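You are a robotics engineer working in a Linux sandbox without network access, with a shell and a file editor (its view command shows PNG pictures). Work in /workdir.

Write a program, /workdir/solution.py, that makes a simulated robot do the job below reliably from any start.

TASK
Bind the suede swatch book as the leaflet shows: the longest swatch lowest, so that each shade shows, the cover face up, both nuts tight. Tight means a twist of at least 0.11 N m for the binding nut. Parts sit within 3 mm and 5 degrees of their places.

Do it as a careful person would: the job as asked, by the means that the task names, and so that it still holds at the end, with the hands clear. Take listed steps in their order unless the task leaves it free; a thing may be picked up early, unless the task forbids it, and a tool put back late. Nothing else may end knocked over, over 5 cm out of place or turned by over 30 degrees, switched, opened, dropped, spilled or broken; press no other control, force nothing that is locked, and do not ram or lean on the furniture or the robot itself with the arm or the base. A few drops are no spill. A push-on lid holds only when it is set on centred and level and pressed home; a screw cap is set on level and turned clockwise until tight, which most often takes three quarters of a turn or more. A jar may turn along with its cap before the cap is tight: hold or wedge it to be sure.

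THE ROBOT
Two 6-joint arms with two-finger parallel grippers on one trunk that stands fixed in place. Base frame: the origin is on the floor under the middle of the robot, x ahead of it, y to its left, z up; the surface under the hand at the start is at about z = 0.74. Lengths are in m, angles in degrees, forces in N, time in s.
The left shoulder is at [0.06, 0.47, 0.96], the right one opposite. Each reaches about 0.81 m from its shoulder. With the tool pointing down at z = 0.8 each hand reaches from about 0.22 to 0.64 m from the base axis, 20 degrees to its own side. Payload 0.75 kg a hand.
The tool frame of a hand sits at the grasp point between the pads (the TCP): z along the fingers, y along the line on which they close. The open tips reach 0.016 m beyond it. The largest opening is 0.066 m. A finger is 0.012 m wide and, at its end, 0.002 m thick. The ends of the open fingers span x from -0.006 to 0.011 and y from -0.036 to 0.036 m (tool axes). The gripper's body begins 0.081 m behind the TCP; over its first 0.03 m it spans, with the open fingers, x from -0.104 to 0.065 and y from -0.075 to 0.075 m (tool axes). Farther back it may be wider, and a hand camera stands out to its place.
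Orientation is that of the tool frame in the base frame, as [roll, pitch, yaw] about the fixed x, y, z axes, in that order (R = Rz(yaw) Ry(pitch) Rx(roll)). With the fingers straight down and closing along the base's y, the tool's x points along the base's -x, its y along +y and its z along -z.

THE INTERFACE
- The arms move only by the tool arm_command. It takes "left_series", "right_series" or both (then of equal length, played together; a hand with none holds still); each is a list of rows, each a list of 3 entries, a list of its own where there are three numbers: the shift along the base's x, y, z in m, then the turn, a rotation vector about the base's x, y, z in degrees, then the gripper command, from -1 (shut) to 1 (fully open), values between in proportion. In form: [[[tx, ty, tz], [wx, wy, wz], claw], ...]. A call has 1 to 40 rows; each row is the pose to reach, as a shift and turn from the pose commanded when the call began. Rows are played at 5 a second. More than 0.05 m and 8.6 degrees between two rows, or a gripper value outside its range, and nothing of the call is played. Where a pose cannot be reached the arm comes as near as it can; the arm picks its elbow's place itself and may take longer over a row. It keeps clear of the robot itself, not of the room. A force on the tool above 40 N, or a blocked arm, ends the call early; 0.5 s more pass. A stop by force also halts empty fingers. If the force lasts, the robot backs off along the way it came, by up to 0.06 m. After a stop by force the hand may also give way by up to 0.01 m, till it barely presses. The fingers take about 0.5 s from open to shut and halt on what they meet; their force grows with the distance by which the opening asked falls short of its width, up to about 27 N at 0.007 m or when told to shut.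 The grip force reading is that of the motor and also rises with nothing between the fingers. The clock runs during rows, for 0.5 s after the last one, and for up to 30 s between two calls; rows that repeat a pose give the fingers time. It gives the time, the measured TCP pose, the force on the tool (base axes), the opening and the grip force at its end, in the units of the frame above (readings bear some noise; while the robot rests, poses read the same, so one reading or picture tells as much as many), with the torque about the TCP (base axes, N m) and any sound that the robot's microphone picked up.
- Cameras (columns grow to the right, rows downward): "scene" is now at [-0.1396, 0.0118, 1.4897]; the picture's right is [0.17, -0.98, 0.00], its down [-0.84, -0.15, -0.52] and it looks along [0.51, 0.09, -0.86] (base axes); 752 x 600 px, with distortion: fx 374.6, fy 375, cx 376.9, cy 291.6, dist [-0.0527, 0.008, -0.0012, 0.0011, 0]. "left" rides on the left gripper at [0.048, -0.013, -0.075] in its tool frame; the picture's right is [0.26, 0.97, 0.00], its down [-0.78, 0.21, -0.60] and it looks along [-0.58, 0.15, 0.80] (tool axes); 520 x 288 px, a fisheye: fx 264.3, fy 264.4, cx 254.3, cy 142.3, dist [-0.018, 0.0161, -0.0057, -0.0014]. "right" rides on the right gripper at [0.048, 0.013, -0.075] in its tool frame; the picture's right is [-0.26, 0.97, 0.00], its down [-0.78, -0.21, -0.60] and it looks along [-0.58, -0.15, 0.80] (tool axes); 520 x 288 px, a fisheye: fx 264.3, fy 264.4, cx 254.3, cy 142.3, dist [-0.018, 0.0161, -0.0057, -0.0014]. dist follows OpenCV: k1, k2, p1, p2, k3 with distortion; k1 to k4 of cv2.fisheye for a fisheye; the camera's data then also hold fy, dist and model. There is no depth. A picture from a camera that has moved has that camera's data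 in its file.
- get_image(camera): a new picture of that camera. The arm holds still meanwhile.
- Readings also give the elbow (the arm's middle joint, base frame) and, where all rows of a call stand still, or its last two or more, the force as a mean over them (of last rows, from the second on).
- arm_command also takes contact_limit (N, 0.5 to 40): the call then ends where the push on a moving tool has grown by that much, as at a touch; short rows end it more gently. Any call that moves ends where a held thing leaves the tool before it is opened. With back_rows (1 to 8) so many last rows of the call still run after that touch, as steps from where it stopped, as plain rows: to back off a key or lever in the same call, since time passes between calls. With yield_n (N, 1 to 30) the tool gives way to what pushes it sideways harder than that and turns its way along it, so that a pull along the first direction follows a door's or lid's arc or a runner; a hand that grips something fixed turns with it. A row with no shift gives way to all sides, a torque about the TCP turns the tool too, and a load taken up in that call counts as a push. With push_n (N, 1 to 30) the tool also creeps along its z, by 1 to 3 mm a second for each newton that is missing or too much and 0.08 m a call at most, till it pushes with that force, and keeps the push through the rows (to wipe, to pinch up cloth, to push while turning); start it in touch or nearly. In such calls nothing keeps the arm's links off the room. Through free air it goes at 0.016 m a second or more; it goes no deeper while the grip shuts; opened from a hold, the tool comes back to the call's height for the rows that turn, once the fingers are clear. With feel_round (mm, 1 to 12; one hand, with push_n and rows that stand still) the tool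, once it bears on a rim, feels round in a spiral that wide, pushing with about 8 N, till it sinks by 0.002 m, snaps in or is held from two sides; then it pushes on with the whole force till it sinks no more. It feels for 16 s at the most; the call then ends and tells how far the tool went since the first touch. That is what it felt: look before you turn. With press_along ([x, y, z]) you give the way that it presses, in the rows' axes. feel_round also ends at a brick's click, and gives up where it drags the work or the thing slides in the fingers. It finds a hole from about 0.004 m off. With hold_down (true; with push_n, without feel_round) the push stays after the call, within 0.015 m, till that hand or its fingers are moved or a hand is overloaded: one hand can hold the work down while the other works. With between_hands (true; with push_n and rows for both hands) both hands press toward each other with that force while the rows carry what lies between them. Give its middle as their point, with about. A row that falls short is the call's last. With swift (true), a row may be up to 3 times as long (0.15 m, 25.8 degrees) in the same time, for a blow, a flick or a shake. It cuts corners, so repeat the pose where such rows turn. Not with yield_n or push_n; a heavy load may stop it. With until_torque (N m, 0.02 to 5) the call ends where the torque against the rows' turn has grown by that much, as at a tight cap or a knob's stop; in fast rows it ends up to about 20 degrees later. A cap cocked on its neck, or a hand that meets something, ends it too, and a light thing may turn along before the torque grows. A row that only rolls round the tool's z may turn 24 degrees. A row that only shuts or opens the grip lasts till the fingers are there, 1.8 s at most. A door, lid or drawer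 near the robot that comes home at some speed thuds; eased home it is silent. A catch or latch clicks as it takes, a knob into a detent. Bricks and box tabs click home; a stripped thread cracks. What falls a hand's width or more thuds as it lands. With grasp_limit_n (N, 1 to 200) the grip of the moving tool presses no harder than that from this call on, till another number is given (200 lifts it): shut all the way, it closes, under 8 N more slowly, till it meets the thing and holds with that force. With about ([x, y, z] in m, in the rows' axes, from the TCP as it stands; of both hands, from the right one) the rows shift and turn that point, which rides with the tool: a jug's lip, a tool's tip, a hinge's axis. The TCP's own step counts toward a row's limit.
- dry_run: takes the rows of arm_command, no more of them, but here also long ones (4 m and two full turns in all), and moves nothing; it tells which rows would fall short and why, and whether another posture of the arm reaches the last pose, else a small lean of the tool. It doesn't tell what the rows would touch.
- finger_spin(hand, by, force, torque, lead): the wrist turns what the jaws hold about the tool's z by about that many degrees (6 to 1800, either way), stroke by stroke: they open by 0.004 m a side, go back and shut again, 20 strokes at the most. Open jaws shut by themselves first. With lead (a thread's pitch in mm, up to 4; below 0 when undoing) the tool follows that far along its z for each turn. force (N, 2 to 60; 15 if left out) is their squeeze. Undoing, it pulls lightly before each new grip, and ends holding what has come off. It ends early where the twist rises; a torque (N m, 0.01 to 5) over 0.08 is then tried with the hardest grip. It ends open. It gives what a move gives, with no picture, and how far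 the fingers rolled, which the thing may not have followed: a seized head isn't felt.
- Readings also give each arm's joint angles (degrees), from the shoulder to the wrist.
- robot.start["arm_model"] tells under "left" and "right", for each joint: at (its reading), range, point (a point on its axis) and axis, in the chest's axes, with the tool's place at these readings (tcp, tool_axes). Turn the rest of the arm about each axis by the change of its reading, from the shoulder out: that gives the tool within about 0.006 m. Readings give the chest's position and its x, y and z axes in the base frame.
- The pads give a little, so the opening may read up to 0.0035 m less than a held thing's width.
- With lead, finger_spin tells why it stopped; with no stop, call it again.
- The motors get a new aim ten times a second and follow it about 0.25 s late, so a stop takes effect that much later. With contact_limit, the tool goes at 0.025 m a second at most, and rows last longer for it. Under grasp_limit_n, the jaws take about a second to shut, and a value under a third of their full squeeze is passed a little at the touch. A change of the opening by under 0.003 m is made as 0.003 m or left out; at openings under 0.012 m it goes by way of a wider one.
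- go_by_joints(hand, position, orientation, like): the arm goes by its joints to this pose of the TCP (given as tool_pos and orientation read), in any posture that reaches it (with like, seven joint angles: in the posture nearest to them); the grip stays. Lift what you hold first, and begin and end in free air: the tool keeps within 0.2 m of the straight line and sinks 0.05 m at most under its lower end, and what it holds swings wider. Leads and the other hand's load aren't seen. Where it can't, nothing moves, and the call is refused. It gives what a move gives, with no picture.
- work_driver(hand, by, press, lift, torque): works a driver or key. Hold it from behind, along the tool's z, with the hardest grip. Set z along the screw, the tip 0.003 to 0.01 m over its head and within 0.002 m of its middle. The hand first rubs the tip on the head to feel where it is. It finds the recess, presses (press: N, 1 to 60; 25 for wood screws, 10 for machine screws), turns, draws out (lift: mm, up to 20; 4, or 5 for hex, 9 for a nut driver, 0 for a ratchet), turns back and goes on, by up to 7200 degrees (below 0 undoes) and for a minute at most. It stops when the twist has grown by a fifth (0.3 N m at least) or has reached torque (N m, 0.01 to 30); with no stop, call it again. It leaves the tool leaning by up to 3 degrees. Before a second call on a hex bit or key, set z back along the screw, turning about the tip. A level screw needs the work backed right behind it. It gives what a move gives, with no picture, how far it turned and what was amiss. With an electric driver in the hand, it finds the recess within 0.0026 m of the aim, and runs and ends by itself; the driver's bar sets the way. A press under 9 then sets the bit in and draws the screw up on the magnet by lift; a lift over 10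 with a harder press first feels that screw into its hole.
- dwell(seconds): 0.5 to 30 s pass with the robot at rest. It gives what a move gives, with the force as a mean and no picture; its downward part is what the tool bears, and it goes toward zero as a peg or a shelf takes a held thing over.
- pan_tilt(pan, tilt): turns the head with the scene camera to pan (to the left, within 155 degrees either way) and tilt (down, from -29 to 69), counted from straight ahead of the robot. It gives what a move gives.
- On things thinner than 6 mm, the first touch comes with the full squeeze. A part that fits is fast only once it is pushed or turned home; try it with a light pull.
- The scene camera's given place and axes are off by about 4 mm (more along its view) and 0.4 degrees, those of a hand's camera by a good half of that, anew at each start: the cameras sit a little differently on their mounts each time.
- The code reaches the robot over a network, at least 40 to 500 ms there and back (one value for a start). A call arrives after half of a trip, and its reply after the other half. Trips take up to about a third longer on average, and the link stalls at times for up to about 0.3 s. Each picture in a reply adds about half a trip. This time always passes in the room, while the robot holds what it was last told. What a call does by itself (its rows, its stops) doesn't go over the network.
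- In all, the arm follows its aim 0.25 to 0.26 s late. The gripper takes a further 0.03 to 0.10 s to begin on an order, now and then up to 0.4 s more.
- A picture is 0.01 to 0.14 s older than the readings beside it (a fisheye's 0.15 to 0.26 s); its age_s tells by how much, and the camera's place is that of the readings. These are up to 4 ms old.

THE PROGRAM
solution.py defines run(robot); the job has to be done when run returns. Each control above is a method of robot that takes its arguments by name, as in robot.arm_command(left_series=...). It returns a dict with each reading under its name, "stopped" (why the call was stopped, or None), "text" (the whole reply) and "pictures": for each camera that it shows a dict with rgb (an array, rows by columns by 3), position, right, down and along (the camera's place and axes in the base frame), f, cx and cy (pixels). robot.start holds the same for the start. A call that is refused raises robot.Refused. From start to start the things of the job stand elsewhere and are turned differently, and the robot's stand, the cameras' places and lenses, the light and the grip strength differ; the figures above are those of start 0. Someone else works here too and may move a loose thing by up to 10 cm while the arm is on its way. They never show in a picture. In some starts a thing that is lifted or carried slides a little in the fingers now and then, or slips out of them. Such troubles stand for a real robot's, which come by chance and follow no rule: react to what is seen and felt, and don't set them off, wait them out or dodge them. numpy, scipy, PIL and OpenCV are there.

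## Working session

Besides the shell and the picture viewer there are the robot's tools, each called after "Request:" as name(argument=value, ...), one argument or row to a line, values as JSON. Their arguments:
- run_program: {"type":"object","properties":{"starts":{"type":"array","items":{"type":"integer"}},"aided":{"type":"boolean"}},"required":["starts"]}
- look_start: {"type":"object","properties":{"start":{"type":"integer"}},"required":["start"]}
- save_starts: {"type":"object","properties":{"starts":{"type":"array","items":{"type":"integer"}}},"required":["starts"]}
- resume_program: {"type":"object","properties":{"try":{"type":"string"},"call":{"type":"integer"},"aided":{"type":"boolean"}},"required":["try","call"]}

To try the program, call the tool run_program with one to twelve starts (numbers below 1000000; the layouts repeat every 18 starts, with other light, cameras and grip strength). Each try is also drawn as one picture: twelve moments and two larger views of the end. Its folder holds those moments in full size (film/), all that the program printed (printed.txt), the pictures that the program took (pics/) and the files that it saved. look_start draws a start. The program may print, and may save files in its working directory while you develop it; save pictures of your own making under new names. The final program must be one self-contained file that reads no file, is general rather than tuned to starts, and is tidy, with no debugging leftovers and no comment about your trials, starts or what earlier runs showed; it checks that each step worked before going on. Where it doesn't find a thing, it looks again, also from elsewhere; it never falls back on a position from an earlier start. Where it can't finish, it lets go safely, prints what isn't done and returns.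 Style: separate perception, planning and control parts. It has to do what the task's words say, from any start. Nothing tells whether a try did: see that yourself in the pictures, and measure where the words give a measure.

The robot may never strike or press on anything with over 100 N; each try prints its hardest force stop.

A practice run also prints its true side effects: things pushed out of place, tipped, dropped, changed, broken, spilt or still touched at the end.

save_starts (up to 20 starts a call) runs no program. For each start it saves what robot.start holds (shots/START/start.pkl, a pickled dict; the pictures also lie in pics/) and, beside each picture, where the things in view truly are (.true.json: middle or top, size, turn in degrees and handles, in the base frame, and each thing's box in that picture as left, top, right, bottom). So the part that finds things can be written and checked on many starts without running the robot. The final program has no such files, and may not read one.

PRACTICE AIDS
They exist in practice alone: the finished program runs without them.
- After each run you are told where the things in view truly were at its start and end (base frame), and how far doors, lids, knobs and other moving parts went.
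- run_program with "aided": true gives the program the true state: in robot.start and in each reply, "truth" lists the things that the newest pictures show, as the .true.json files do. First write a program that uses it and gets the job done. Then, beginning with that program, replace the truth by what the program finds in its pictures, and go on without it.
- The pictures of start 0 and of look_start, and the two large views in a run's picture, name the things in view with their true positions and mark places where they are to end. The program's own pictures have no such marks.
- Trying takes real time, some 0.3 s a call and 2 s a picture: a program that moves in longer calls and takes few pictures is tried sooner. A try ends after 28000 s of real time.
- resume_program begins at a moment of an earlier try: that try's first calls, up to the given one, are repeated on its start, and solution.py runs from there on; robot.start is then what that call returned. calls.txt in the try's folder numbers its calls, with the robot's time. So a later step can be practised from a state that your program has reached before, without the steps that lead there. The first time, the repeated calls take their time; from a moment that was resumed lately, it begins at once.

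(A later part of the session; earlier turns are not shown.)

```bash
cd /workdir; cat src/o_nuts.py
```

```text
# ======================================================================================
# Control: nuts
# ======================================================================================

PITCH = 0.001
LEAD_IN = 0.0019                         # so far a nut sinks onto its post before the thread begins
HOVER = 0.02                             # so high over the post it's lined up
NUT_SEAT = top_of(PLATE) + 0.0007        # the height in the book at which a nut begins to clamp
ENOUGH_TWIST, AMPLE_TWIST = 0.17, 0.24   # N m; the 0.11 asked for, with margins for the errors of the reading
RUNNING_GRIP = pose(UPRIGHT, (0, 0, 0.0195))             # a nut in the tool's frame: on the wrist's axis,
WRENCHING_GRIP = pose(UPRIGHT, (0.0045, 0, 0.0178))      # or deep in the middle of the pads


class NutWork:
    def __init__(self, hands):
        self.hands, self.bench = hands, hands.bench

    def hold_book(self, hold):
        """Presses shut fingers on the swatches' tails, so that the book can't turn along with a nut."""
        arm, tool, tip = hold.holder, self.bench.book @ hold.pose, shift(*TIP)
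        arm.jaws(0, FIRM_GRIP)
        self.hands.travel(arm, tool)
        arm.line(shift(z=0.02) @ tool, 0.006)
        arm.look()
        self.hands.lower(arm, tool @ tip, tip, (0.01, 0.004, 0))
        arm.bear_down(10)
        self.hands.working, self.hands.holding = None, arm
        self.bench.holder = arm_blocks(arm, arm.tool)
        self._check_hold(hold, arm.reply)

    def _check_hold(self, hold, reply):
        hold.holder.read(reply)
        miss = apply(self.bench.book @ hold.pose, TIP) - apply(hold.holder.tool, TIP)
        if np.linalg.norm(miss[:2]) > 0.015 or not -0.004 < miss[2] < 0.008:
            raise Setback('the %s hand does not rest on the book' % hold.holder.side)

    def _reach_for(self, arm, nut, grasp, find):
        """Brings the open fingers down beside a nut on the mat; gives its frame."""
        arm.jaws(NUT.width + SPARE)
        self.hands.travel(arm, nut_viewpoint(nut @ grasp))
        frame = needed(find(arm.look(), nut, 0.018), 'the nut is not where it was')
        for _ in range(4):
            arm.line(shift(z=0.018) @ frame @ grasp, 0.006)
            frame = needed(find(arm.look(), frame, 0), 'the nut has moved')
            miss = self.hands.lower(arm, frame, inverse(grasp), (0.009, 0.004, 0))
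            along, across = np.abs(miss[:3] @ arm.tool[:3, :2])
            if along < 0.0015 and across < 0.003 and abs(miss[2]) < 0.002:
                arm.relax()
                return frame
        raise Setback('the fingers do not get down beside the nut')

    def take(self, arm, nut, grasp):
        self.hands.grasp(arm, NUT, self._reach_for(arm, nut, grasp, find_nut), FIRM_GRIP)
        self.bench.forget(nut)

    def _examine(self, guess):
        """The attitude and the level frame of a nut near guess on the mat, or None."""
        found = find_any_nut(self.hands.close_views(guess[:3, 3]), guess)
        viewpoint = found and found[0] is ON_ITS_SIDE and end_viewpoint(self.bench, self.hands.arms, found[1])
        if not viewpoint:
            return found
        arm, tool = viewpoint
        arm.jaws(Arm.OPENING)
        self.hands.travel(arm, tool)
        return ON_ITS_SIDE, right_way_round(arm.look(), found[1])

    def _tip_over(self, attitude, tipping):
        arm = tipping.arm
        self._reach_for(arm, tipping.nut, tipping.grasp, functools.partial(find_resting, attitude=attitude))
        arm.jaws(0, FIRM_GRIP)
        if not arm.grips(NUT):
            raise Setback('the fingers have missed the fallen nut')
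        arm.held = NUT, inverse(tipping.end)
        self.hands.lay_down(arm, tipping.goal)

    def stand_up(self, nut):
        """Looks closely at a nut on the mat: one that has fallen is stood up, one that isn't there is forgotten."""
        bench, arms = self.bench, self.hands.arms
        for _ in range(6):
            found = self._examine(nut)
            bench.forget(nut)
            if found is None:
                return
            attitude, frame = found
            if attitude is STANDING:
                bench.note(NUT, frame)
                return
            tipping = (best_tipping(bench, arms, frame, attitude)
                       or best_tipping(bench, arms, frame @ HALF_TURN, attitude))      # the long way round
            self._tip_over(attitude, needed(tipping, 'a fallen nut is out of reach'))
            nut = bench.nuts[-1]
        raise Setback('a fallen nut does not stand up')

    def _check_slide(self, arm):
        """Looks at the nut in an upright hand. What seems a shift toward the camera is mostly a slide downward."""
        before, nut = arm.held[1], self.hands.check_held(arm)
        eye = apply(inverse(nut), arm.calibration.mount[:3, 3])
        seeming = (inverse(before) @ nut)[:2, 3] @ eye[:2] / (eye[:2] @ eye[:2])
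        arm.held = NUT, nut @ shift(*-0.75 * seeming * eye)

    def _press_on(self, arm, tip):
        """Pushes the nut in the hand lightly down on a post's tip; gives how far it has sunk below that."""
        arm.glide(shift(z=-0.003) @ tip, arm.held[1], learn=False)
        return (tip - arm.tool @ arm.held[1])[2, 3]

    def _enter_post(self, hold, post):
        """Lowers the nut in the hand onto a post; says whether that has gone into its bore."""
        arm = hold.turner
        tip = at_roll(arm, self.bench.post_tip(post), arm.held[1], hold.first)
        for attempt in range(5):
            arm.line(shift(z=HOVER) @ tip @ inverse(arm.held[1]), 0.006)
            if attempt == 0:
                self._check_slide(arm)
            miss = self.hands.lower(arm, tip, arm.held[1], (0.011, 0.006, 0.002))
            if np.linalg.norm(miss[:2]) < 0.0008 + 0.0001 * attempt:
                break
        if self._press_on(arm, tip) > LEAD_IN / 2:
            return True
        arm.line(shift(z=HOVER) @ tip @ inverse(arm.held[1]), 0.004)
        caught = book_hangs(arm.look(), self.bench.book, post, HOVER + LEAD_IN)
        if caught:
            self._press_on(arm, tip)
        return caught

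    def start_on_post(self, hold, post):
        """Sets the nut in the hand on a post and gives it its first stroke."""
        arm, bench = hold.turner, self.bench
        for _ in range(5):
            over_post = at_roll(arm, bench.post_tip(post), arm.held[1], hold.first) @ inverse(arm.held[1])
            self.hands.travel(arm, side_viewpoint(bench, arm, over_post))
            self.hands.sight_book([arm.look()], 0.016)
            if self._enter_post(hold, post):
                break
        else:
            raise Setback('the nut does not go onto the post')
        bench.capped[post], arm.held = POST_HEIGHT - 0.0025, None
        arm.bear_down(7)
        arm.roll(hold.last - arm.aim[5])
        self.hands.let_go(arm, NUT)

    def return_to_post(self, hold, post):
        """Brings the open hand over a nut that is on its post already."""
        arm = hold.turner
        arm.jaws(NUT.width + SPARE)
        tool = at_roll(arm, self.bench.post_tip(post), RUNNING_GRIP, hold.first) @ inverse(RUNNING_GRIP)
        self.hands.travel(arm, tool)
        self.hands.sight_book([arm.look()], 0.016)

    def _wind_back(self, hold, post, nut):
        """Lifts the open hand, rolls it back for a new stroke, and sees on the way how far the nut has got."""
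        arm, views = hold.turner, []
        arm.line(shift(z=0.008) @ at_roll(arm, nut, RUNNING_GRIP, arm.joints[5]) @ inverse(RUNNING_GRIP), 0.003)
        for roll in (max(hold.last, hold.first - np.pi), hold.first):
            arm.roll(roll - arm.aim[5])
            views.append(arm.look())
        self.hands.sight_book(views, 0.008)
        self._check_hold(hold, arm.reply)
        nut = needed(find_nut_on_post(views, self.bench.post_tip(post)), 'the nut is not seen on its post')
        self.bench.capped[post] = nut[2, 3] - MAT_Z
        return nut

    @staticmethod
    def _grip(arm, nut, point, force):
        goal = nut @ pose(about(2, yaw_of(arm.tool @ point)))
        arm.glide(shift(z=0.003) @ goal, point)
        for _ in range(5):
            arm.glide(goal, point, learn=False)
            if np.abs(gap(goal, arm.tool @ point)[:3]).max() < 0.001:
                break
        arm.relax()
        arm.jaws(0, force)
        if not arm.grips(NUT):
            raise Setback('the fingers have missed the nut')

    def _wrench(self, hold, nut, idle):
        """One stroke with the hardest grip, in short steps. Gives the greatest twist that two steps running had."""
        arm, twists, peak, strained = hold.turner, [0.0], 0.0, 0
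        for _ in range(3):
            arm.roll(np.radians(-3))
            idle.append(arm.twist)
        self._grip(arm, nut, WRENCHING_GRIP, HARDEST_GRIP)
        while arm.aim[5] > hold.last and strained < 18:
            arm.roll(np.radians(-5 if strained or twists[-1] > 0.05 else -10), WRENCHING_GRIP)
            twists.append(arm.twist - np.median(idle))
            peak = max(peak, np.mean(twists[-2:]))
            strained += peak > 0.09
            slipping = peak >= ENOUGH_TWIST and np.mean(twists[-2:]) < peak - 0.05
            if peak >= AMPLE_TWIST or slipping:
                break
        return peak

    def tighten(self, hold, post):
        """Runs the nut on a post down until it's seen on its seat and has taken ample twist, or enough twice."""
        arm, idle, twists = hold.turner, [], [0.0, 0.0]
        advance = PITCH * (hold.first - hold.last) / (2 * np.pi)
        nut = shift(*(self.bench.book @ shift(HOLE_X[post], 0, self.bench.capped[post]))[:3, 3])
        for _ in range(int(0.011 / advance)):
            nut = self._wind_back(hold, post, nut)
            left = self.bench.capped[post] - NUT_SEAT
            if left < 0.0015 and (twists[-1] >= AMPLE_TWIST or min(twists[-2:]) >= ENOUGH_TWIST):
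                return
            if left > advance + 0.0005:
                self._grip(arm, nut, RUNNING_GRIP, FIRM_GRIP)
                arm.bear_down(7 if left > 0.004 else 3)
                arm.roll(hold.last - arm.aim[5])
            else:
                twists.append(self._wrench(hold, nut, idle))
            self.hands.let_go(arm, NUT)
        raise Setback('the nut does not get tight')
```

```bash
cd /workdir; cat src/f_locate.py src/p_job.py src/m_hands.py
```

```text
# ======================================================================================
# Perception: exact poses from a hand's camera
# ======================================================================================

LYING = (0.01, 0.01, 0.0005, 0.004, 0.004, 0.1)      # how far a fit may move a thing that lies level
ANY_WAY = (0.004, 0.003, 0.004, 0.06, 0.12, 0.06)    # one that may be tilted
ASLANT = (0.004, 0.004, 0.004, 0.15, 0.1, 0.06)      # and one that has fallen


def supported(fit, *demands):
    """Whether each demand, a least support and then its groups, is met."""
    return all(fit.support(*groups) >= least for least, *groups in demands)


def shows_flat(fit):
    """Both long edges have to show, and the holes or an end; where the edges are faint, the holes and an end."""
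    holes, ends = supported(fit, (0.25, FIRST, SECOND)), supported(fit, (0.45, HEAD_EDGE, TAIL_EDGE))
    enough = (holes or ends) if supported(fit, (0.45, LEFT_EDGE, RIGHT_EDGE)) else (holes and ends)
    return enough and supported(fit, (0.3, LEFT_EDGE), (0.3, RIGHT_EDGE))


def find_flat(view, part, guess, reach):
    """A loose flat part within reach of guess, or None."""
    if reach:
        middle = shift(part.middle)
        steps = steps_within(reach, reach, yaw=0.1, pitch=max(0.0015, reach / 12))
        guess = likeliest([view], part.outline, guess, middle @ steps @ inverse(middle))
    for spread in (LYING, ANY_WAY):
        fit = Fit([view], part.outline, guess, spread, (7, 5, 4, 3, 2, 2))
        if shows_flat(fit) and (not reach or supported(fit, (0.12, FIRST, SECOND))):
            return fit.frame
    return None


def find_astray(surveys, part, guess):
    """A flat part near guess that may lie at any height and aslant, from surveys of unlike sides; or None."""
    random, middle = np.random.default_rng(0), shift(part.middle)
    frames = levelled(guess @ middle, MAT_Z + 0.022)[None]
    for scale, off in zip(0.7 ** np.arange(9), np.repeat([0.006, 0.004, 0.002], 3)):
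        steps = random.normal(size=(4000, 6)) * [0.015, 0.015, 0.014, 0.2, 0.2, 0.15] * scale
        steps = pose(Rotation.from_rotvec(steps[:, 3:]).as_matrix(), steps[:, :3])
        frames = frames[random.integers(len(frames), size=4000)] @ steps
        merits = np.mean([survey.merit(part, end, off=off) for survey in surveys
                          for end in (frames @ inverse(middle), part.reversed(frames @ inverse(middle)))], 0)
        frames = frames[np.argsort(-merits)[:40]]
    views = [survey.view for survey in surveys]
    frame = Fit(views, part.sides, frames[0] @ inverse(middle), ASLANT).frame
    frame = max(frame, part.reversed(frame), key=lambda end: sum(survey.marks(part, end) for survey in surveys))
    fit = Fit(views, part.outline, frame, ASLANT, (4, 3, 2, 2))
    return fit.frame if merits.max() > 0.25 and shows_flat(fit) else None


def with_load(view):
    """The view with what the fingers hold no longer counted as being in the way."""
    view = copy.copy(view)
    view.hidden = view.fingers
    return view


def find_held(view, part, guess):
    """The flat part between the fingers, which may have slid or nodded there; or None."""
    view = with_load(view)
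    fit = Fit([view], part.outline, guess, ANY_WAY)
    if not (shows_flat(fit) and fit.support(FIRST, SECOND) > 0.45):
        guess = likeliest([view], part.outline, guess, steps_within(0.015, 0, 0.003, nod=0.35), 2)
        fit = max(fit, Fit([view], part.outline, guess, ANY_WAY), key=lambda one: np.nan_to_num(one.support()))
    return fit.frame if shows_flat(fit) else None


def shows_book(fit, posts):
    """Both posts have to show, or the long edges with a post or an end; no bare post in sight may be missing."""
    if any(fit.support(FIRST + post) < 0.12 for post in posts):
        return False
    return supported(fit, (0.5, FIRST), (0.5, SECOND)) or (
        supported(fit, (0.35, LEFT_EDGE, RIGHT_EDGE))
        and (supported(fit, (0.27, FIRST, SECOND)) or supported(fit, (0.4, HEAD_EDGE, TAIL_EDGE))))


def find_book(views, top, guess, reach, posts=(0, 1)):
    """The book's frame when the given part lies uppermost and the given posts are bare, or None."""
    outline, guess = book_outline(top, posts), guess @ shift(z=top_of(top))
    steps = steps_within(reach, reach, yaw=min(0.12, 12 * reach), pitch=max(0.001, reach / 12))
    fit = Fit(views, outline, likeliest(views, outline, guess, steps), LYING, (5, 4, 3, 2, 2))
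    midway_up = fit.frame @ shift(z=(POST_HEIGHT - top_of(top)) / 2)
    return levelled(midway_up, MAT_Z) if shows_book(fit, posts) else None


def lies_in_book(view, part, book):
    """Whether a part that has been let go on the posts lies level and right down."""
    seat = book @ shift(z=top_of(part))
    fit = Fit([view], part.sides, seat, (0.001, 0.001, 0.003, 0.01, 0.05, 0.02))
    heights = apply(inverse(seat) @ fit.frame, lattice_of(HOLE_X, [0], [0]))[:, 2]
    return supported(fit, (0.3, LEFT_EDGE, RIGHT_EDGE)) and heights.max() < 0.004


def book_hangs(view, book, post, lift):
    """Whether the closed book is seen lifted by so much at a post, with its tail on the mat, rather than lying."""
    tip, tilt = shift(HOLE_X[post], 0, POST_HEIGHT), pose(about(1, lift / (BOARD.tail - HOLE_X[post])))
    lying, hanging = (Fit([view], book_outline(PLATE, ()), frame @ shift(z=top_of(PLATE)),
                          (0.002, 0.002, 0.001, 0.01, 0.02, 0.03), (5, 4, 3, 2, 2))
                      for frame in (book, shift(z=lift) @ book @ tip @ tilt @ inverse(tip)))
    return hanging.support() > lying.support()


def find_nut(view, guess, reach):
    """A nut that stands at the height of guess, or None."""
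    view = with_load(view)
    if reach:
        guess = likeliest([view], nut_outline, guess, steps_within(reach, reach, pitch=max(0.001, reach / 20)))
    fit = Fit([view], nut_outline, guess, (0.004, 0.004, 0.0002, 0.003, 0.003, 1e-4))
    return fit.frame if supported(fit, (0.3, 0), (0.42, 0, 1), (0.2, 1)) else None


def fit_resting(views, attitude, guess, reach):
    """The fit of a nut that rests on the mat in the given attitude, within reach of guess."""
    outline = resting_outline(attitude)
    guess = likeliest(views, outline, guess, steps_within(reach, reach, pitch=0.0015))
    return Fit(views, outline, guess, (0.004, 0.004, 0.0002, 0.003, 0.003, 0.15 if attitude is ON_ITS_SIDE else 1e-4))


def find_resting(view, guess, reach, attitude):
    """The level frame of a nut that rests in the given attitude, or None."""
    fit = fit_resting([view], attitude, guess, max(reach, 0.003))
    return fit.frame if fit.support() > 0.3 else None


def shows_bore(view, nut):
    """Whether the dark bore is seen in the underside of a nut with the given frame."""
    def levels(*radii):
        rings = np.vstack([arc((0, 0, 0), radius, np.arange(16) * np.pi / 8, 0)[:, :3] for radius in radii])
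        return view.sample(view.pixels(apply(nut, rings)))[:, 0]
    return levels(0.0008, 0.0016, 0.0024).min() < 0.63 * np.percentile(levels(0.0055), 20)


def find_any_nut(views, guess):
    """The attitude and the level frame of a nut near guess, or None. Which end of a lying one is which is left open."""
    starts = [(STANDING, 0), (ON_ITS_HEAD, 0)] + [(ON_ITS_SIDE, yaw) for yaw in np.arange(12) * np.pi / 12]
    fits = [(attitude, fit_resting(views, attitude, guess @ flat_pose(0, 0, 0, yaw), 0.02)) for attitude, yaw in starts]
    attitude, fit = max(fits, key=lambda option: np.nan_to_num(option[1].support()))
    if attitude is not ON_ITS_SIDE:
        attitude = ON_ITS_HEAD if any(shows_bore(view, fit.frame @ ON_ITS_HEAD) for view in views) else STANDING
    return (attitude, levelled(fit.frame, MAT_Z)) if fit.support() > 0.45 else None


def right_way_round(view, nut):
    """The frame of a nut on its side, with x toward its dome, from a view of either end."""
    nut = levelled(fit_resting([view], ON_ITS_SIDE, nut, 0.003).frame, MAT_Z)
    away, toward = sorted((nut, nut @ HALF_TURN), key=lambda end: apply(inverse(end), view.pose[:3, 3])[0])
    return away if shows_bore(view, away @ ON_ITS_SIDE) else toward


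def find_nut_on_post(views, tip):
    """The nut on the post whose tip is given, from views of unlike sides; or None."""
    guess = likeliest(views, nut_outline, tip @ shift(z=-0.005), steps_within(0.001, 0.001, 0.004, pitch=0.0005), 1.5)
    fit = Fit(views, nut_outline, guess, (0.0005, 0.0005, 0.001, 0.003, 0.003, 1e-4), (3, 2, 2))
    return shift(*fit.frame[:3, 3]) if supported(fit, (0.4, 0), (0.4, 0, 1)) else None


# ======================================================================================
# The job
# ======================================================================================

ROUGHLY = 0.016              # how far off a wide picture may place a thing


class Job:
    SETBACKS_A_STEP = 8

    def __init__(self, robot):
        self.hands = Hands(robot)
        self.bench, self.arms = self.hands.bench, self.hands.arms
        self.flats, self.nuts = FlatWork(self.hands), NutWork(self.hands)
        self.ready = False
        self.tight = set()

    # ---- knowing where things are

    def _find_flat(self, survey, part):
        """A loose part in a wide picture. One that has left its place lies on the mat, unless it's over a stand."""
        known = self.bench.loose.get(part)
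        frame, merit = survey.flat(part, part.rest + part.thick if known is None else known[2, 3])
        if frame is None or part not in self.bench.stands:
            return frame, merit
        if known is not None and part.apart(frame, known) < ROUGHLY:
            return known, merit
        return survey.flat(part, self.bench.floor_under(part, frame) + part.thick)

    def _take_stock(self, thorough=False):
        """Finds everything that is still to go into the book; gives the book's frame too, if it's seen.

        The hands join in the search if the head finds nothing plausible or, in a thorough one, nothing sure.
        """
        bench = self.bench
        book, nuts, loose = Sighting(), Sighting(), {part: Sighting() for part in bench.unbound}
        for count, survey in enumerate(self.hands.surveys(), 1):
            bench.leaflet = survey.leaflet
            book.improve(survey.book, bench.top)
            nuts.improve(survey.nuts, len(bench.bare_posts), bench.book if book.place is None else book.place)
            for part, sighting in loose.items():
                sighting.improve(self._find_flat, survey, part)
            least = min(sighting.merit for sighting in (book, nuts, *loose.values()))
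            if least > (SURE if thorough or count < len(HEAD_VIEWS) else PLAUSIBLE):
                break
        bench.nuts = nuts.best or []
        for part, sighting in loose.items():
            if sighting.place is not None:
                bench.loose[part] = sighting.place
                bench.stands.setdefault(part, stand_under(part, sighting.place))
        return book.place

    def _examine(self, part):
        """Takes a close look at a loose part, which may lie aslant, or be in the book after all."""
        bench = self.bench
        views = self.hands.close_views(apply(bench.loose[part], [part.middle, 0, 0]))
        frame = find_astray([Survey(view, bench.leaflet) for view in views], part, bench.loose[part])
        if frame is not None:
            bench.loose[part] = frame
            near = part.apart(frame, bench.book @ shift(z=top_of(part))) < ROUGHLY
            book = find_book(views, part, bench.book, 0.012) if near else None
            if book is not None and part.apart(frame, book @ shift(z=top_of(part))) < 0.003:
                bench.add_to_book(part, book)

    def _look_at_book(self, guess):
        """Sees just where the book is, and which of its posts have nuts on; says whether it was found."""
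        bench, closed = self.bench, self.bench.top is PLATE
        views = self.hands.close_views(apply(guess, [0.02, 0, 0]))
        book = find_book(views, bench.top, guess, 0.03, () if closed else (0, 1))
        if book is not None:
            bench.book = book
        if book is not None and closed:
            nuts = {post: find_nut_on_post(views, bench.post_tip(post)) for post in (0, 1) if post not in self.tight}
            bench.capped = {post: NUT_SEAT for post in self.tight}
            bench.capped.update({post: nut[2, 3] - MAT_Z for post, nut in nuts.items() if nut is not None})
        return book is not None

    def _get_ready(self):
        """Finds everything, and learns the errors of the arms and of the head."""
        bench, hands = self.bench, self.hands
        bench.book = from_head = needed(self._take_stock(), 'the back board is not to be seen')
        for arm in self.arms[::-1]:
            hands.calibrate(arm)
        if not self._look_at_book(from_head):
            raise Setback('the back board is not where it seemed to be')
        error = (bench.book - from_head) @ [BOARD.middle, 0, 0, 1]
        hands.head_error = shift(*error[:2])
        bench.shift_all_but_book(hands.head_error)
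        self.ready = True

    def _start_afresh(self, thorough):
        """After a setback: frees the hands and finds out how things stand now."""
        bench = self.bench
        self._empty_hands()
        seen = self._take_stock(thorough)
        if bench.unbound and bench.unbound[0] in bench.loose:
            self._examine(bench.unbound[0])
        if seen is None or BOARD.apart(seen, bench.book) < ROUGHLY or not self._look_at_book(seen):
            self._look_at_book(bench.book)
        if not bench.unbound:
            del bench.nuts[len(bench.bare_posts):]
            for nut in list(bench.nuts):
                self.nuts.stand_up(nut)

    def _empty_hands(self):
        self.hands.loosen()
        for arm in self.arms:
            if arm.held:
                self.hands.lay_down(arm, needed(best_set_down(self.bench, self.arms, arm), 'there is no free place'))

    # ---- the steps

    def _place_board(self):
        move = better_place_for_board(self.bench, self.arms)
        if move:
            arm, grasp, goal = move
            self.flats.take(arm, BOARD, self.bench.book @ shift(z=BOARD.thick), grasp)
            self.hands.lay_down(arm, goal)

    def _bind(self, part):
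        bench = self.bench
        if bench.top is part:
            return
        if bench.top is BOARD:
            self._place_board()
        frame = needed(bench.loose.get(part), 'the %s is not to be seen' % part.name)
        cost, arm, grasp, frame = best_binding(bench, self.arms, part, frame)
        move = best_staging(bench, self.arms, part, frame) if cost > 15 else None
        if move:
            self.flats.take(move[0], part, frame, move[1])
            self.hands.lay_down(move[0], move[2])
            cost, arm, grasp, frame = best_binding(bench, self.arms, part, move[2])
        if cost > HOPELESS:
            raise Setback('the %s is out of reach' % part.name)
        self.flats.take(arm, part, frame, grasp)
        self.flats.put_on_posts(arm)

    def _nut_for(self, hold):
        """A nut that the turning arm can take while the book is held; one that is out of its reach is fetched."""
        bench = self.bench
        if not bench.nuts:
            raise Setback('there is no nut to be seen')
        costs = [best_nut_grasp(bench.with_holder(hold.blocks), hold.turner, nut)[0] for nut in bench.nuts]
        if min(costs) > 6:
            moves = [(*best_nut_staging(bench, self.arms, hold, nut), nut) for nut in bench.nuts]
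            cost, arm, grasp, goal, nut = min(moves, key=lambda move: move[0])
            if cost < min(min(costs), HOPELESS):
                self.nuts.take(arm, nut, grasp)
                self.hands.lay_down(arm, goal)
                return bench.nuts[-1]
        if min(costs) > HOPELESS:
            raise Setback('the nuts are out of reach')
        return bench.nuts[np.argmin(costs)]

    def _fasten(self, post):
        bench = self.bench
        if post in self.tight:
            return
        hold = best_hold(bench, self.arms, post)
        if hold.cost == np.inf:
            raise Setback('the book is out of reach')
        if post in bench.capped:
            self.nuts.hold_book(hold)
            self.nuts.return_to_post(hold, post)
        else:
            nut = self._nut_for(hold)
            self.nuts.hold_book(hold)
            self.nuts.take(hold.turner, nut, best_nut_grasp(bench, hold.turner, nut)[1])
            self.nuts.start_on_post(hold, post)
        self.nuts.tighten(hold, post)
        self.tight.add(post)
        self.hands.park()

    # ---- seeing it through

    def _persist(self, step, *arguments):
        """Tries a step until it works, shunning the postures in which it went wrong; says whether it did."""
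        for arm in self.arms:
            arm.shunned = []
        for attempt in range(self.SETBACKS_A_STEP):
            try:
                if attempt and self.ready:
                    self._start_afresh(thorough=attempt > 2)
                step(*arguments)
                return True
            except (Setback, ValueError, ArithmeticError) as setback:       # or from a fit with nothing to go on
                print('Setback: %s.' % setback)
                if self.hands.working:
                    self.hands.working.shunned.append(self.hands.working.joints)
        return False

    def _stand_down(self):
        self._empty_hands()
        self.hands.park()

    def left_undone(self):
        return (['the %s is not in the book' % part.name for part in self.bench.unbound]
                + ['the nut on post %d is not tight' % (post + 1) for post in (0, 1) if post not in self.tight])

    def do(self):
        steps = [(self._get_ready,), *((self._bind, part) for part in PILE[1:]), (self._fasten, 0), (self._fasten, 1)]
        for step in steps:
            if not self._persist(*step):
                break
        self.ready = False
        self._persist(self._stand_down)


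def run(robot):
    job = Job(robot)
    job.do()
    undone = job.left_undone()
    print('Not done: %s.' % '; '.join(undone) if undone else 'The book is bound and both nuts are tight.')


# ======================================================================================
# Control: getting about, looking round, and what is done with any part
# ======================================================================================

EDGE_GRIP, FIRM_GRIP, HARDEST_GRIP = 14, 25, 200         # N
HEAD_VIEWS = (10, 52), (-10, 50), (30, 50)               # pan and tilt


def needed(found, what):
    if found is None:
        raise Setback(what)
    return found


class Hands:
    """Both arms at the bench. One works at a time, while the other waits out of the way."""

    def __init__(self, robot):
        self.robot, self.bench = robot, Bench()
        lattice = Lattice()
        self.arms = [Arm(robot, side, lattice) for side in ('left', 'right')]
        self.head_error = np.eye(4)
        self.working = self.holding = None
        for arm, partner in (self.arms, self.arms[::-1]):
            arm.partner = partner
        for arm in self.arms:
            arm.jump(arm.kin.solve(self._rest_pose(arm)))

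    # ---- getting about

    @staticmethod
    def _rest_pose(arm):
        return hand_pose(*(arm.kin.shoulder + [0.18, 0, 0.075]), np.pi)

    def rise(self, arm):
        """Straight up to where the hand can travel; what it holds is eased off its support."""
        goal = raised(arm.tool)
        if arm.held and goal[2, 3] > arm.tool[2, 3] + 0.018:
            arm.line(shift(z=0.012) @ arm.tool, 0.003)
        if goal[2, 3] > arm.tool[2, 3] + 0.006:
            arm.line(goal, 0.008)
        if not arm.aim_known:
            arm.jump(arm.joints)

    def _park_working(self):
        if self.working:
            self.travel(self.working, self._rest_pose(self.working))
            self.working = None

    def park(self):
        """Takes both arms out of the way, the one that holds the book last."""
        self._park_working()
        if self.holding:
            self.working, self.holding, self.bench.holder = self.holding, None, []
            self.working.relax()
            self._park_working()

    def travel(self, arm, tool):
        if self.working is not arm:
            self._park_working()
            self.working = arm
        self.rise(arm)
        arm.sweep(needed(best_way(self.bench, arm, raised(tool)), 'there is no way for the %s arm' % arm.side))

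    def lower(self, arm, target, point, heights):
        """Lets a frame that rides on the tool down onto the target by stages; gives what it still lacks."""
        for height in heights:
            arm.glide(shift(z=height) @ target, point)
        return gap(shift(z=heights[-1]) @ target, arm.tool @ point)

    # ---- looking round

    def calibrate(self, arm):
        """Looks at the mat's grid in several postures, and at the fingers, to learn the arm's errors."""
        side = np.sign(arm.kin.shoulder[1])
        middle, views, mounted = 0.075 + 0.095 * side, [], False
        postures = (0.36, 0.865, 180, 0), (0.4, 0.845, -90, 25), (0.4, 0.845, 90, -10), (0.36, 0.845, 180, -15)
        for across in (0.0, 0.06 * side, 0.12 * side):
            for x, z, yaw, lean in postures:
                self.travel(arm, hand_pose(x, middle + across, z, np.radians(yaw * side), np.radians(lean)))
                views.append(arm.look())
                mounted = mounted or (len(views) >= 3 and arm.measure_mount(views[-3:]))
                if mounted and len(arm.calibration.fixes) >= 4:
                    return
        raise Setback('the %s arm could not be calibrated' % arm.side)

    def surveys(self):
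        """Wide pictures of the bench, one after another: by the head, then by each hand from above."""
        self.park()
        for pan, tilt in HEAD_VIEWS:
            self.robot.pan_tilt(pan=pan, tilt=tilt)
            view = View(self.robot.get_image(camera='scene')['pictures']['scene'])
            view.pose = self.head_error @ view.pose
            yield Survey(view, self.bench.leaflet)
        for arm in self.arms:
            for across in (0.25, 0.42):
                y = arm.kin.shoulder[1] - across * np.sign(arm.kin.shoulder[1])
                self.travel(arm, hand_pose(0.36, y, 0.96, np.pi))
                yield Survey(arm.look(), self.bench.leaflet)

    def close_views(self, place):
        """Two pictures of a place by an open hand, from unlike sides."""
        arm, tools = needed(best_viewpoints(self.bench, self.arms, place), 'no hand gets near enough for a look')
        arm.jaws(Arm.OPENING)
        views = []
        for tool in tools:
            self.travel(arm, tool)
            views.append(arm.look())
        return views

    def sight_book(self, views, reach):
        bench = self.bench
        book = find_book(views, bench.top, bench.book, reach, bench.bare_posts)
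        bench.book = needed(book, 'the book is not where it was')

    # ---- what a hand holds

    def check_held(self, arm, guess=None):
        """Sees how the thing lies in the fingers by now."""
        part, frame = arm.held
        view, guess = arm.look(), arm.tool @ frame if guess is None else guess
        if not arm.grips(part):
            raise Setback('the %s is not in the hand' % part.name)
        guess = shift(*-apply(inverse(arm.tool), guess[:3, 3])[1] * arm.tool[:3, 1]) @ guess
        frame = find_nut(view, guess, 0.003) if part is NUT else find_held(view, part, guess)
        arm.held = part, inverse(arm.tool) @ needed(frame, 'the %s is askew in the hand' % part.name)
        return arm.held[1]

    def grasp(self, arm, part, frame, force):
        """Shuts the fingers on a thing that lies between them, and makes sure of it."""
        arm.held = part, inverse(arm.tool) @ frame
        arm.jaws(0, force)
        try:
            self.check_held(arm, frame)
        except Setback:
            self.let_go(arm, part)
            raise

    def let_go(self, arm, part):
        arm.relax()
        arm.jaws(part.width + SPARE)
        arm.held = None

    def loosen(self):
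        """Opens the working hand, unless it carries something; a load that has been stopped low down has landed."""
        arm = self.working
        if arm is None:
            return
        loaded = arm.held and arm.grips(arm.held[0])
        if not loaded or (arm.reply['stopped'] and apply(arm.tool, TIP)[2] < CARRY_Z - 0.015):
            if arm.held and arm.held[0] in self.bench.unbound:
                self.bench.note(arm.held[0], levelled(arm.tool @ arm.held[1], arm.held[0].rest))
            arm.held = None
            arm.relax()
            arm.jaws(arm.width + SPARE if loaded else max(arm.width, NUT.width + SPARE))

    def lay_down(self, arm, goal):
        """Sets the thing in the hand down in the given frame."""
        part, frame = arm.held
        self.travel(arm, goal @ inverse(frame))
        arm.line(shift(z=0.018) @ goal @ inverse(frame), 0.006)
        try:
            frame = self.check_held(arm)
        except Setback:
            if not arm.grips(part):
                raise
        lowest = apply(goal @ inverse(frame), finger_points(arm.width))[:, 2].min()
        self.lower(arm, shift(z=max(0.0, MAT_Z - lowest)) @ goal, frame, (0.008, 0.003, 0))
        self.let_go(arm, part)
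        self.bench.note(part, goal)
        self.rise(arm)
```

```bash
cd /workdir; ls -la runs/*/log.pkl 2>/dev/null | tail; ls -la /tmp/*.pkl; cat runs/065_start222/printed.txt; cat dev/x21.py; cat dev/hook.py; cat dev/t85.py; nproc; free -g
```

```text
-rw-r--r-- 1 agent agent 17249676 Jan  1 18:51 runs/047_start4/log.pkl
-rw-r--r-- 1 agent agent 19498963 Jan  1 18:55 runs/048_start0/log.pkl
-rw-r--r-- 1 agent agent 20248624 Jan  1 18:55 runs/048_start1/log.pkl
-rw-r--r-- 1 agent agent 17249384 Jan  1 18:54 runs/048_start2/log.pkl
-rw-r--r-- 1 agent agent 19498963 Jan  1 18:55 runs/048_start4/log.pkl
-rw-r--r-- 1 agent agent 18764337 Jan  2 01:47 runs/054_start1/log.pkl
-rw-r--r-- 1 agent agent 34502572 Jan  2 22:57 runs/061_start204/log.pkl
-rw-r--r-- 1 agent agent 32254101 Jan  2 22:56 runs/061_start209/log.pkl
-rw-r--r-- 1 agent agent 33753256 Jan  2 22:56 runs/061_start305/log.pkl
-rw-r--r-- 1 agent agent 29240218 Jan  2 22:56 runs/061_start307/log.pkl
Setback: the right arm did not finish its move: stopped in row 5 (right hand): the held thing left the tool; the commanded pose is now the measured one.
  at t=509.2
   post 0 depth 2.1 nut in hand [ 2.4  0.3 18.0]
   -- turned, and called shallow
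   hangs False v115 [(787, 5)]
Setback: the book is not where it was.
  at t=822.1
Setback: the left arm did not finish its move: stopped in row 26 (left hand): the held thing left the tool; the commanded pose is now the measured one.
  at t=828.7
Setback: the book is not where it was.
  at t=924.3
Setback: the book is not where it was.
  at t=992.5
Setback: the book is not where it was.
  at t=1060.5
Setback: the book is not where it was.
  at t=1128.9
Setback: the book is not where it was.
  at t=1197.4
Setback: the book is not where it was.
Not done: the nut on post 1 is not tight; the nut on post 2 is not tight.
DONE=set(); POST=[None]
_ep=NutWork._enter_post
def ep(self,hold,post): POST[0]=post; return _ep(self,hold,post)
NutWork._enter_post=ep
_po=NutWork._press_on
def po(self,arm,tip):
    d=_po(self,arm,tip); print('   post',POST[0],'depth %.1f'%(d*1000),'nut in hand',arm.held[1][:3,3]*1000)
    if d>LEAD_IN/2 and POST[0] not in DONE:
        DONE.add(POST[0])
        if POST[0]==0 or int(tip[0,3]*1e5)%2:
            arm.bear_down(7); arm.roll(np.radians(-100),arm.held[1]); tip[:3,:3]=about(2,yaw_of(arm.tool@arm.held[1])); print('   -- turned, and called shallow')
        else: print('   -- called shallow')
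        return 0.0
    return d
NutWork._press_on=po
_bh=book_hangs
def book_hangs(view,book,post,lift):
    r=_bh(view,book,post,lift); a=JOB[0].hands.working; LOG.append(('hangs',view.n,book,post,r))
    print('   hangs',r,'v%d'%view.n,[(round(t['centre'][2]*1000),t.get('tilt')) for t in a.reply.get('truth') or [] if t['name']=='binding plate']); return r

import pickle,time as _time,traceback
LOG=[]; NV=[0]
np.set_printoptions(precision=1,suppress=True,linewidth=220,floatmode='fixed')
def show(F): return np.array([*(F[:3,3]*1000),*np.degrees(turn_of(F[:3,:3]@about(2,-yaw_of(F))))[:2],np.degrees(yaw_of(F))])
def sg(g): return np.array([*(g[:3]*1000),*np.degrees(g[3:])])
TRACE=[]
def tr(*a): TRACE.append(' '.join(str(x) for x in a))
_look=Arm.look
def look(self,*a,**k):
    nf=len(self.calibration.fixes) and self.calibration.fixes[-1]; v=_look(self,*a,**k); v.fixed=bool(self.calibration.fixes) and self.calibration.fixes[-1] is not nf; v.n=NV[0]; NV[0]+=1
    LOG.append(('view',self.side,{x:y for x,y in v.__dict__.items() if x!='smooth'},self.tool,self.width,self.reply['time']))
    if not v.fixed: tr('  view',v.n,'not fixed')
    return v
Arm.look=look
def save(): pickle.dump(LOG,open('log.pkl','wb')); open('trace.txt','w').write('\n'.join(TRACE)+'\n')
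LASTFIT=[None]
_sup=supported
def supported(fit,*d): LASTFIT[0]=fit; return _sup(fit,*d)
def _wrapfind(name):
    f=globals()[name]
    def g(view,*a):
        r=f(view,*a); guess=[x for x in a if isinstance(x,np.ndarray)][0]; fit=LASTFIT[0]
        view=view[-1] if isinstance(view,list) else view; view=getattr(view,'view',view); LOG.append(('find',name,view.n,[getattr(x,'name',x) for x in a],r))
        tr('  %s v%d %s'%(name,view.n,getattr(a[0],'name','')),'NONE' if r is None else show(inverse(guess)@r),' '.join('%.2f'%fit.support(k) for k in range(6)))
        return r
    globals()[name]=g
for _n in ('find_flat','find_held','find_book','find_nut','find_nut_on_post','find_astray'): _wrapfind(_n)
_lib=lies_in_book
def lies_in_book(view,part,book):
    r=_lib(view,part,book); f=LASTFIT[0]; tr('  lies_in_book',r,show(inverse(book@shift(z=top_of(part)))@f.frame),'%.2f'%f.support(0,1)); return r
_wig=Arm.wiggle
def wiggle(self,a): _wig(self,a); tr('    wiggle F',self.force)
Arm.wiggle=wiggle
_glide=Arm.glide
def glide(self,target,point,*a,**k):
    _glide(self,target,point,*a,**k); tr('    glide z%.1f'%((target[2,3]-MAT_Z)*1000),show(inverse(target)@self.tool@point),'F',self.force)
Arm.glide=glide
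def _wrapm(cls,name):
    f=getattr(cls,name)
    def g(self,*a,**k):
        arm=[x for x in a if isinstance(x,Arm)]
        tr(name,*[getattr(x,'name',None) or x.side for x in a if isinstance(x,(Arm,Flat))],*(['t=%.0f'%arm[0].reply['time'],'stretch %.3f'%arm[0].kin.stretch(arm[0].joints)] if arm else []))
        try: r=f(self,*a,**k)
        except Exception as e: tr(' !',name,repr(e)); raise
        if r is not None: tr(' ->',name,r)
        return r
    setattr(cls,name,g)
for _c,_ns in ((Hands,('lay_down','calibrate')),(FlatWork,('take','_enter_posts','put_on_posts','_work_down')),(NutWork,('hold_book','take','_enter_post','start_on_post','_wrench','tighten'))):
    for _n in _ns: _wrapm(_c,_n)
def tru(reply): return [int(t['yaw']) for t in reply.get('truth') or [] if ('nut' in t['name'] and t['centre'][2]>.76) or 'plate'==t['name'][-5:]] or ''
_roll=Arm.roll
def roll(self,angle,point=None):
    _roll(self,angle,point); tr('    roll %.0f to %.0f Tz %.2f Fz %.0f w %.1f'%(np.degrees(angle),np.degrees(self.joints[5]),self.twist,self.force[2],self.width*1000),'g%.0f'%self.reply[self.side+'_finger_force'],tru(self.reply),*[v for k,v in self.reply.items() if 'sound' in k])
Arm.roll=roll
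_wb=NutWork._wind_back
def _wind_back(self,hold,post,nut):
    r=_wb(self,hold,post,nut); tr('  left %.1f'%((self.bench.capped[post]-NUT_SEAT)*1000),'off post',(r[:2,3]-self.bench.post_tip(post)[:2,3])*1000,'holder',(apply(hold.holder.tool,TIP)-apply(self.bench.book@hold.pose,TIP))*1000); return r
NutWork._wind_back=_wind_back
def dump(job,path):
    r=job.hands.robot; job.hands.robot=None; keep=[a.reply for a in job.arms]
    st={'arms':[{k:(v.__dict__ if k in('calibration','lattice') else v) for k,v in a.__dict__.items() if k not in('robot','kin','reply','held','last_view','partner')} for a in job.arms]}
    job.hands.robot=r
    for a,d in zip(job.arms,st['arms']): d['held']=a.held and ((PILE+[NUT]).index(a.held[0]),a.held[1])
    for a in st['arms']: a['calibration']={k:v for k,v in a['calibration'].items() if k!='kinematics'}
    b=job.bench; st.update(kin=[a.kin.__dict__ for a in job.arms],book=b.book,leaflet=b.leaflet,top=PILE.index(b.top),loose={PILE.index(p):f for p,f in b.loose.items()},nuts=b.nuts,capped=b.capped,
        stands={PILE.index(p):[x.__dict__ for x in s] for p,s in b.stands.items()},head=job.hands.head_error,ready=job.ready,tight=job.tight,holding=job.hands.holding and job.hands.holding.side,working=job.hands.working and job.hands.working.side)
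    pickle.dump(st,open(path,'wb'))
def restore(robot,st):
    def mk(cls,d): o=cls.__new__(cls); o.__dict__.update(d); return o
    lat=mk(Lattice,st['arms'][0]['lattice']); arms=[]
    for d,k in zip(st['arms'],st['kin']):
        kin=mk(Kinematics,dict({'mirror':np.ones(6)},**k)); a=mk(Arm,dict({'shunned':[]},**d)); a.robot,a.kin,a.lattice,a.held=robot,kin,lat,None; a.calibration=mk(Calibration,dict(d['calibration'],kinematics=kin)); a.reply={'time':0}; a.held=d.get('held') and ((PILE+[NUT])[d['held'][0]],d['held'][1]); arms.append(a)
    arms[0].partner,arms[1].partner=arms[::-1]
    b=Bench(); b.capped=st.get('capped',{}); b.book,b.leaflet,b.top,b.nuts=st['book'],st['leaflet'],PILE[st['top']],st['nuts']; b.loose={PILE[i]:f for i,f in st['loose'].items()}; b.stands={PILE[i]:[mk(Block,x) for x in s] for i,s in st['stands'].items()}
    h=mk(Hands,dict(robot=robot,bench=b,holding={'left':arms[0],'right':arms[1],None:None}[st.get('holding')],arms=arms,head_error=st['head'],working={'left':arms[0],'right':arms[1],None:None}[st['working']]))
    return mk(Job,dict(hands=h,bench=b,arms=arms,ready=st.get('ready',True),tight=st.get('tight',set()),flats=FlatWork(h),nuts=NutWork(h)))

JOB=[None]
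def things(reply,names=None): return '; '.join('%s %d %d %d y%d t%d'%(t['name'].split()[0] if 'nut' not in t['name'] else 'nut',*[1000*c for c in t['centre']],t['yaw'],t.get('tilt',0)) for t in reply.get('truth') or [] if 'rack' not in t['name'] and 'rest' not in t['name'] and 'leaflet' not in t['name'])
_persist=Job._persist
def persist(self,step,*a):
    JOB[0]=self; name=step.__name__+''.join(str(getattr(x,'name',x)).split()[0] for x in a); t=max(x.reply['time'] for x in self.arms)
    tr('=====',name,'t=%.1f'%t)
    if self.bench.book is not None and self.ready: dump(self,'st%s.pkl'%name)
    return _persist(self,step,*a)
Job._persist=persist
_afresh=Job._start_afresh
def afresh(self,**k):
    t=max(x.reply['time'] for x in self.arms); print('  at t=%.1f'%t); tr('##### afresh t=%.1f'%t,things(max((x.reply for x in self.arms),key=lambda r:r['time']))); dump(self,'af%d.pkl'%t)
    return _afresh(self,**k)
Job._start_afresh=afresh
_stock=Job._take_stock
def stock(self,*a):
    r=_stock(self,*a); b=self.bench; tr('stock book',None if r is None else show(r)[[0,1,5]],*['%s %s'%(p.name.split()[0],show(f@shift(p.middle))[[0,1,2,5]]) for p,f in b.loose.items()],'nuts',*[n[:2,3]*1000 for n in b.nuts]); return r
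Job._take_stock=stock
_imp=Sighting.improve
def improve(self,search,*a):
    m=self.merit; _imp(self,search,*a)
    if m<SURE: TRACE[-1]+=' %s %.2f'%(next((x.name.split()[0] for x in a if isinstance(x,Flat)),'nuts'),self.merit)
Sighting.improve=improve
_sinit=Survey.__init__
def sinit(self,view,*a):
    if not hasattr(view,'n'): view.n=NV[0]; NV[0]+=1; LOG.append(('view','scene',{x:y for x,y in view.__dict__.items() if x!='smooth'},None,0,0))
    tr('  survey v%d'%view.n); _sinit(self,view,*a)
Survey.__init__=sinit
_Sinit=Setback.__init__
def Sinit(self,*a): _Sinit(self,*a); tr('  SETBACK',*a)
Setback.__init__=Sinit
_run=run
def run(robot):
    try: _run(robot)
    except Exception: print(traceback.format_exc()[-700:])
    finally: save()
from lib import *
cases=pickle.load(open('/tmp/nutcases.pkl','rb')); res=[]; S=[]
_F=Fit
class Fit(_F):
    def __init__(s,*a): _F.__init__(s,*a); S.append(s.support())
import lib; lib.Fit=Fit
for c in cases:
    V=c['V']
    for t in c['tries']:
        if t['over'] is None or t['side'] is None or c['B'].get(t['side']) is None: continue
        v=mkview(V[t['over']][2]); book=c['B'][t['side']]; post=int(apply(inverse(book),V[t['over']][3][:3,3])[0]>0)
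        h=book_hangs(v,book,post,.022); res.append((h,*S[-2:]))
r=np.array(res,float); print(len(r),r[:,0].sum(),np.percentile(r[:,1],[0,5,50]),np.percentile(r[:,2],[50,95,100]),np.percentile(r[:,1]-r[:,2],[0,5,50]))
2
               total        used        free      shared  buff/cache   available
Mem:               3           0           3           0           0           3
Swap:              0           0           0ls: cannot access '/tmp/*.pkl': No such file or directory
```

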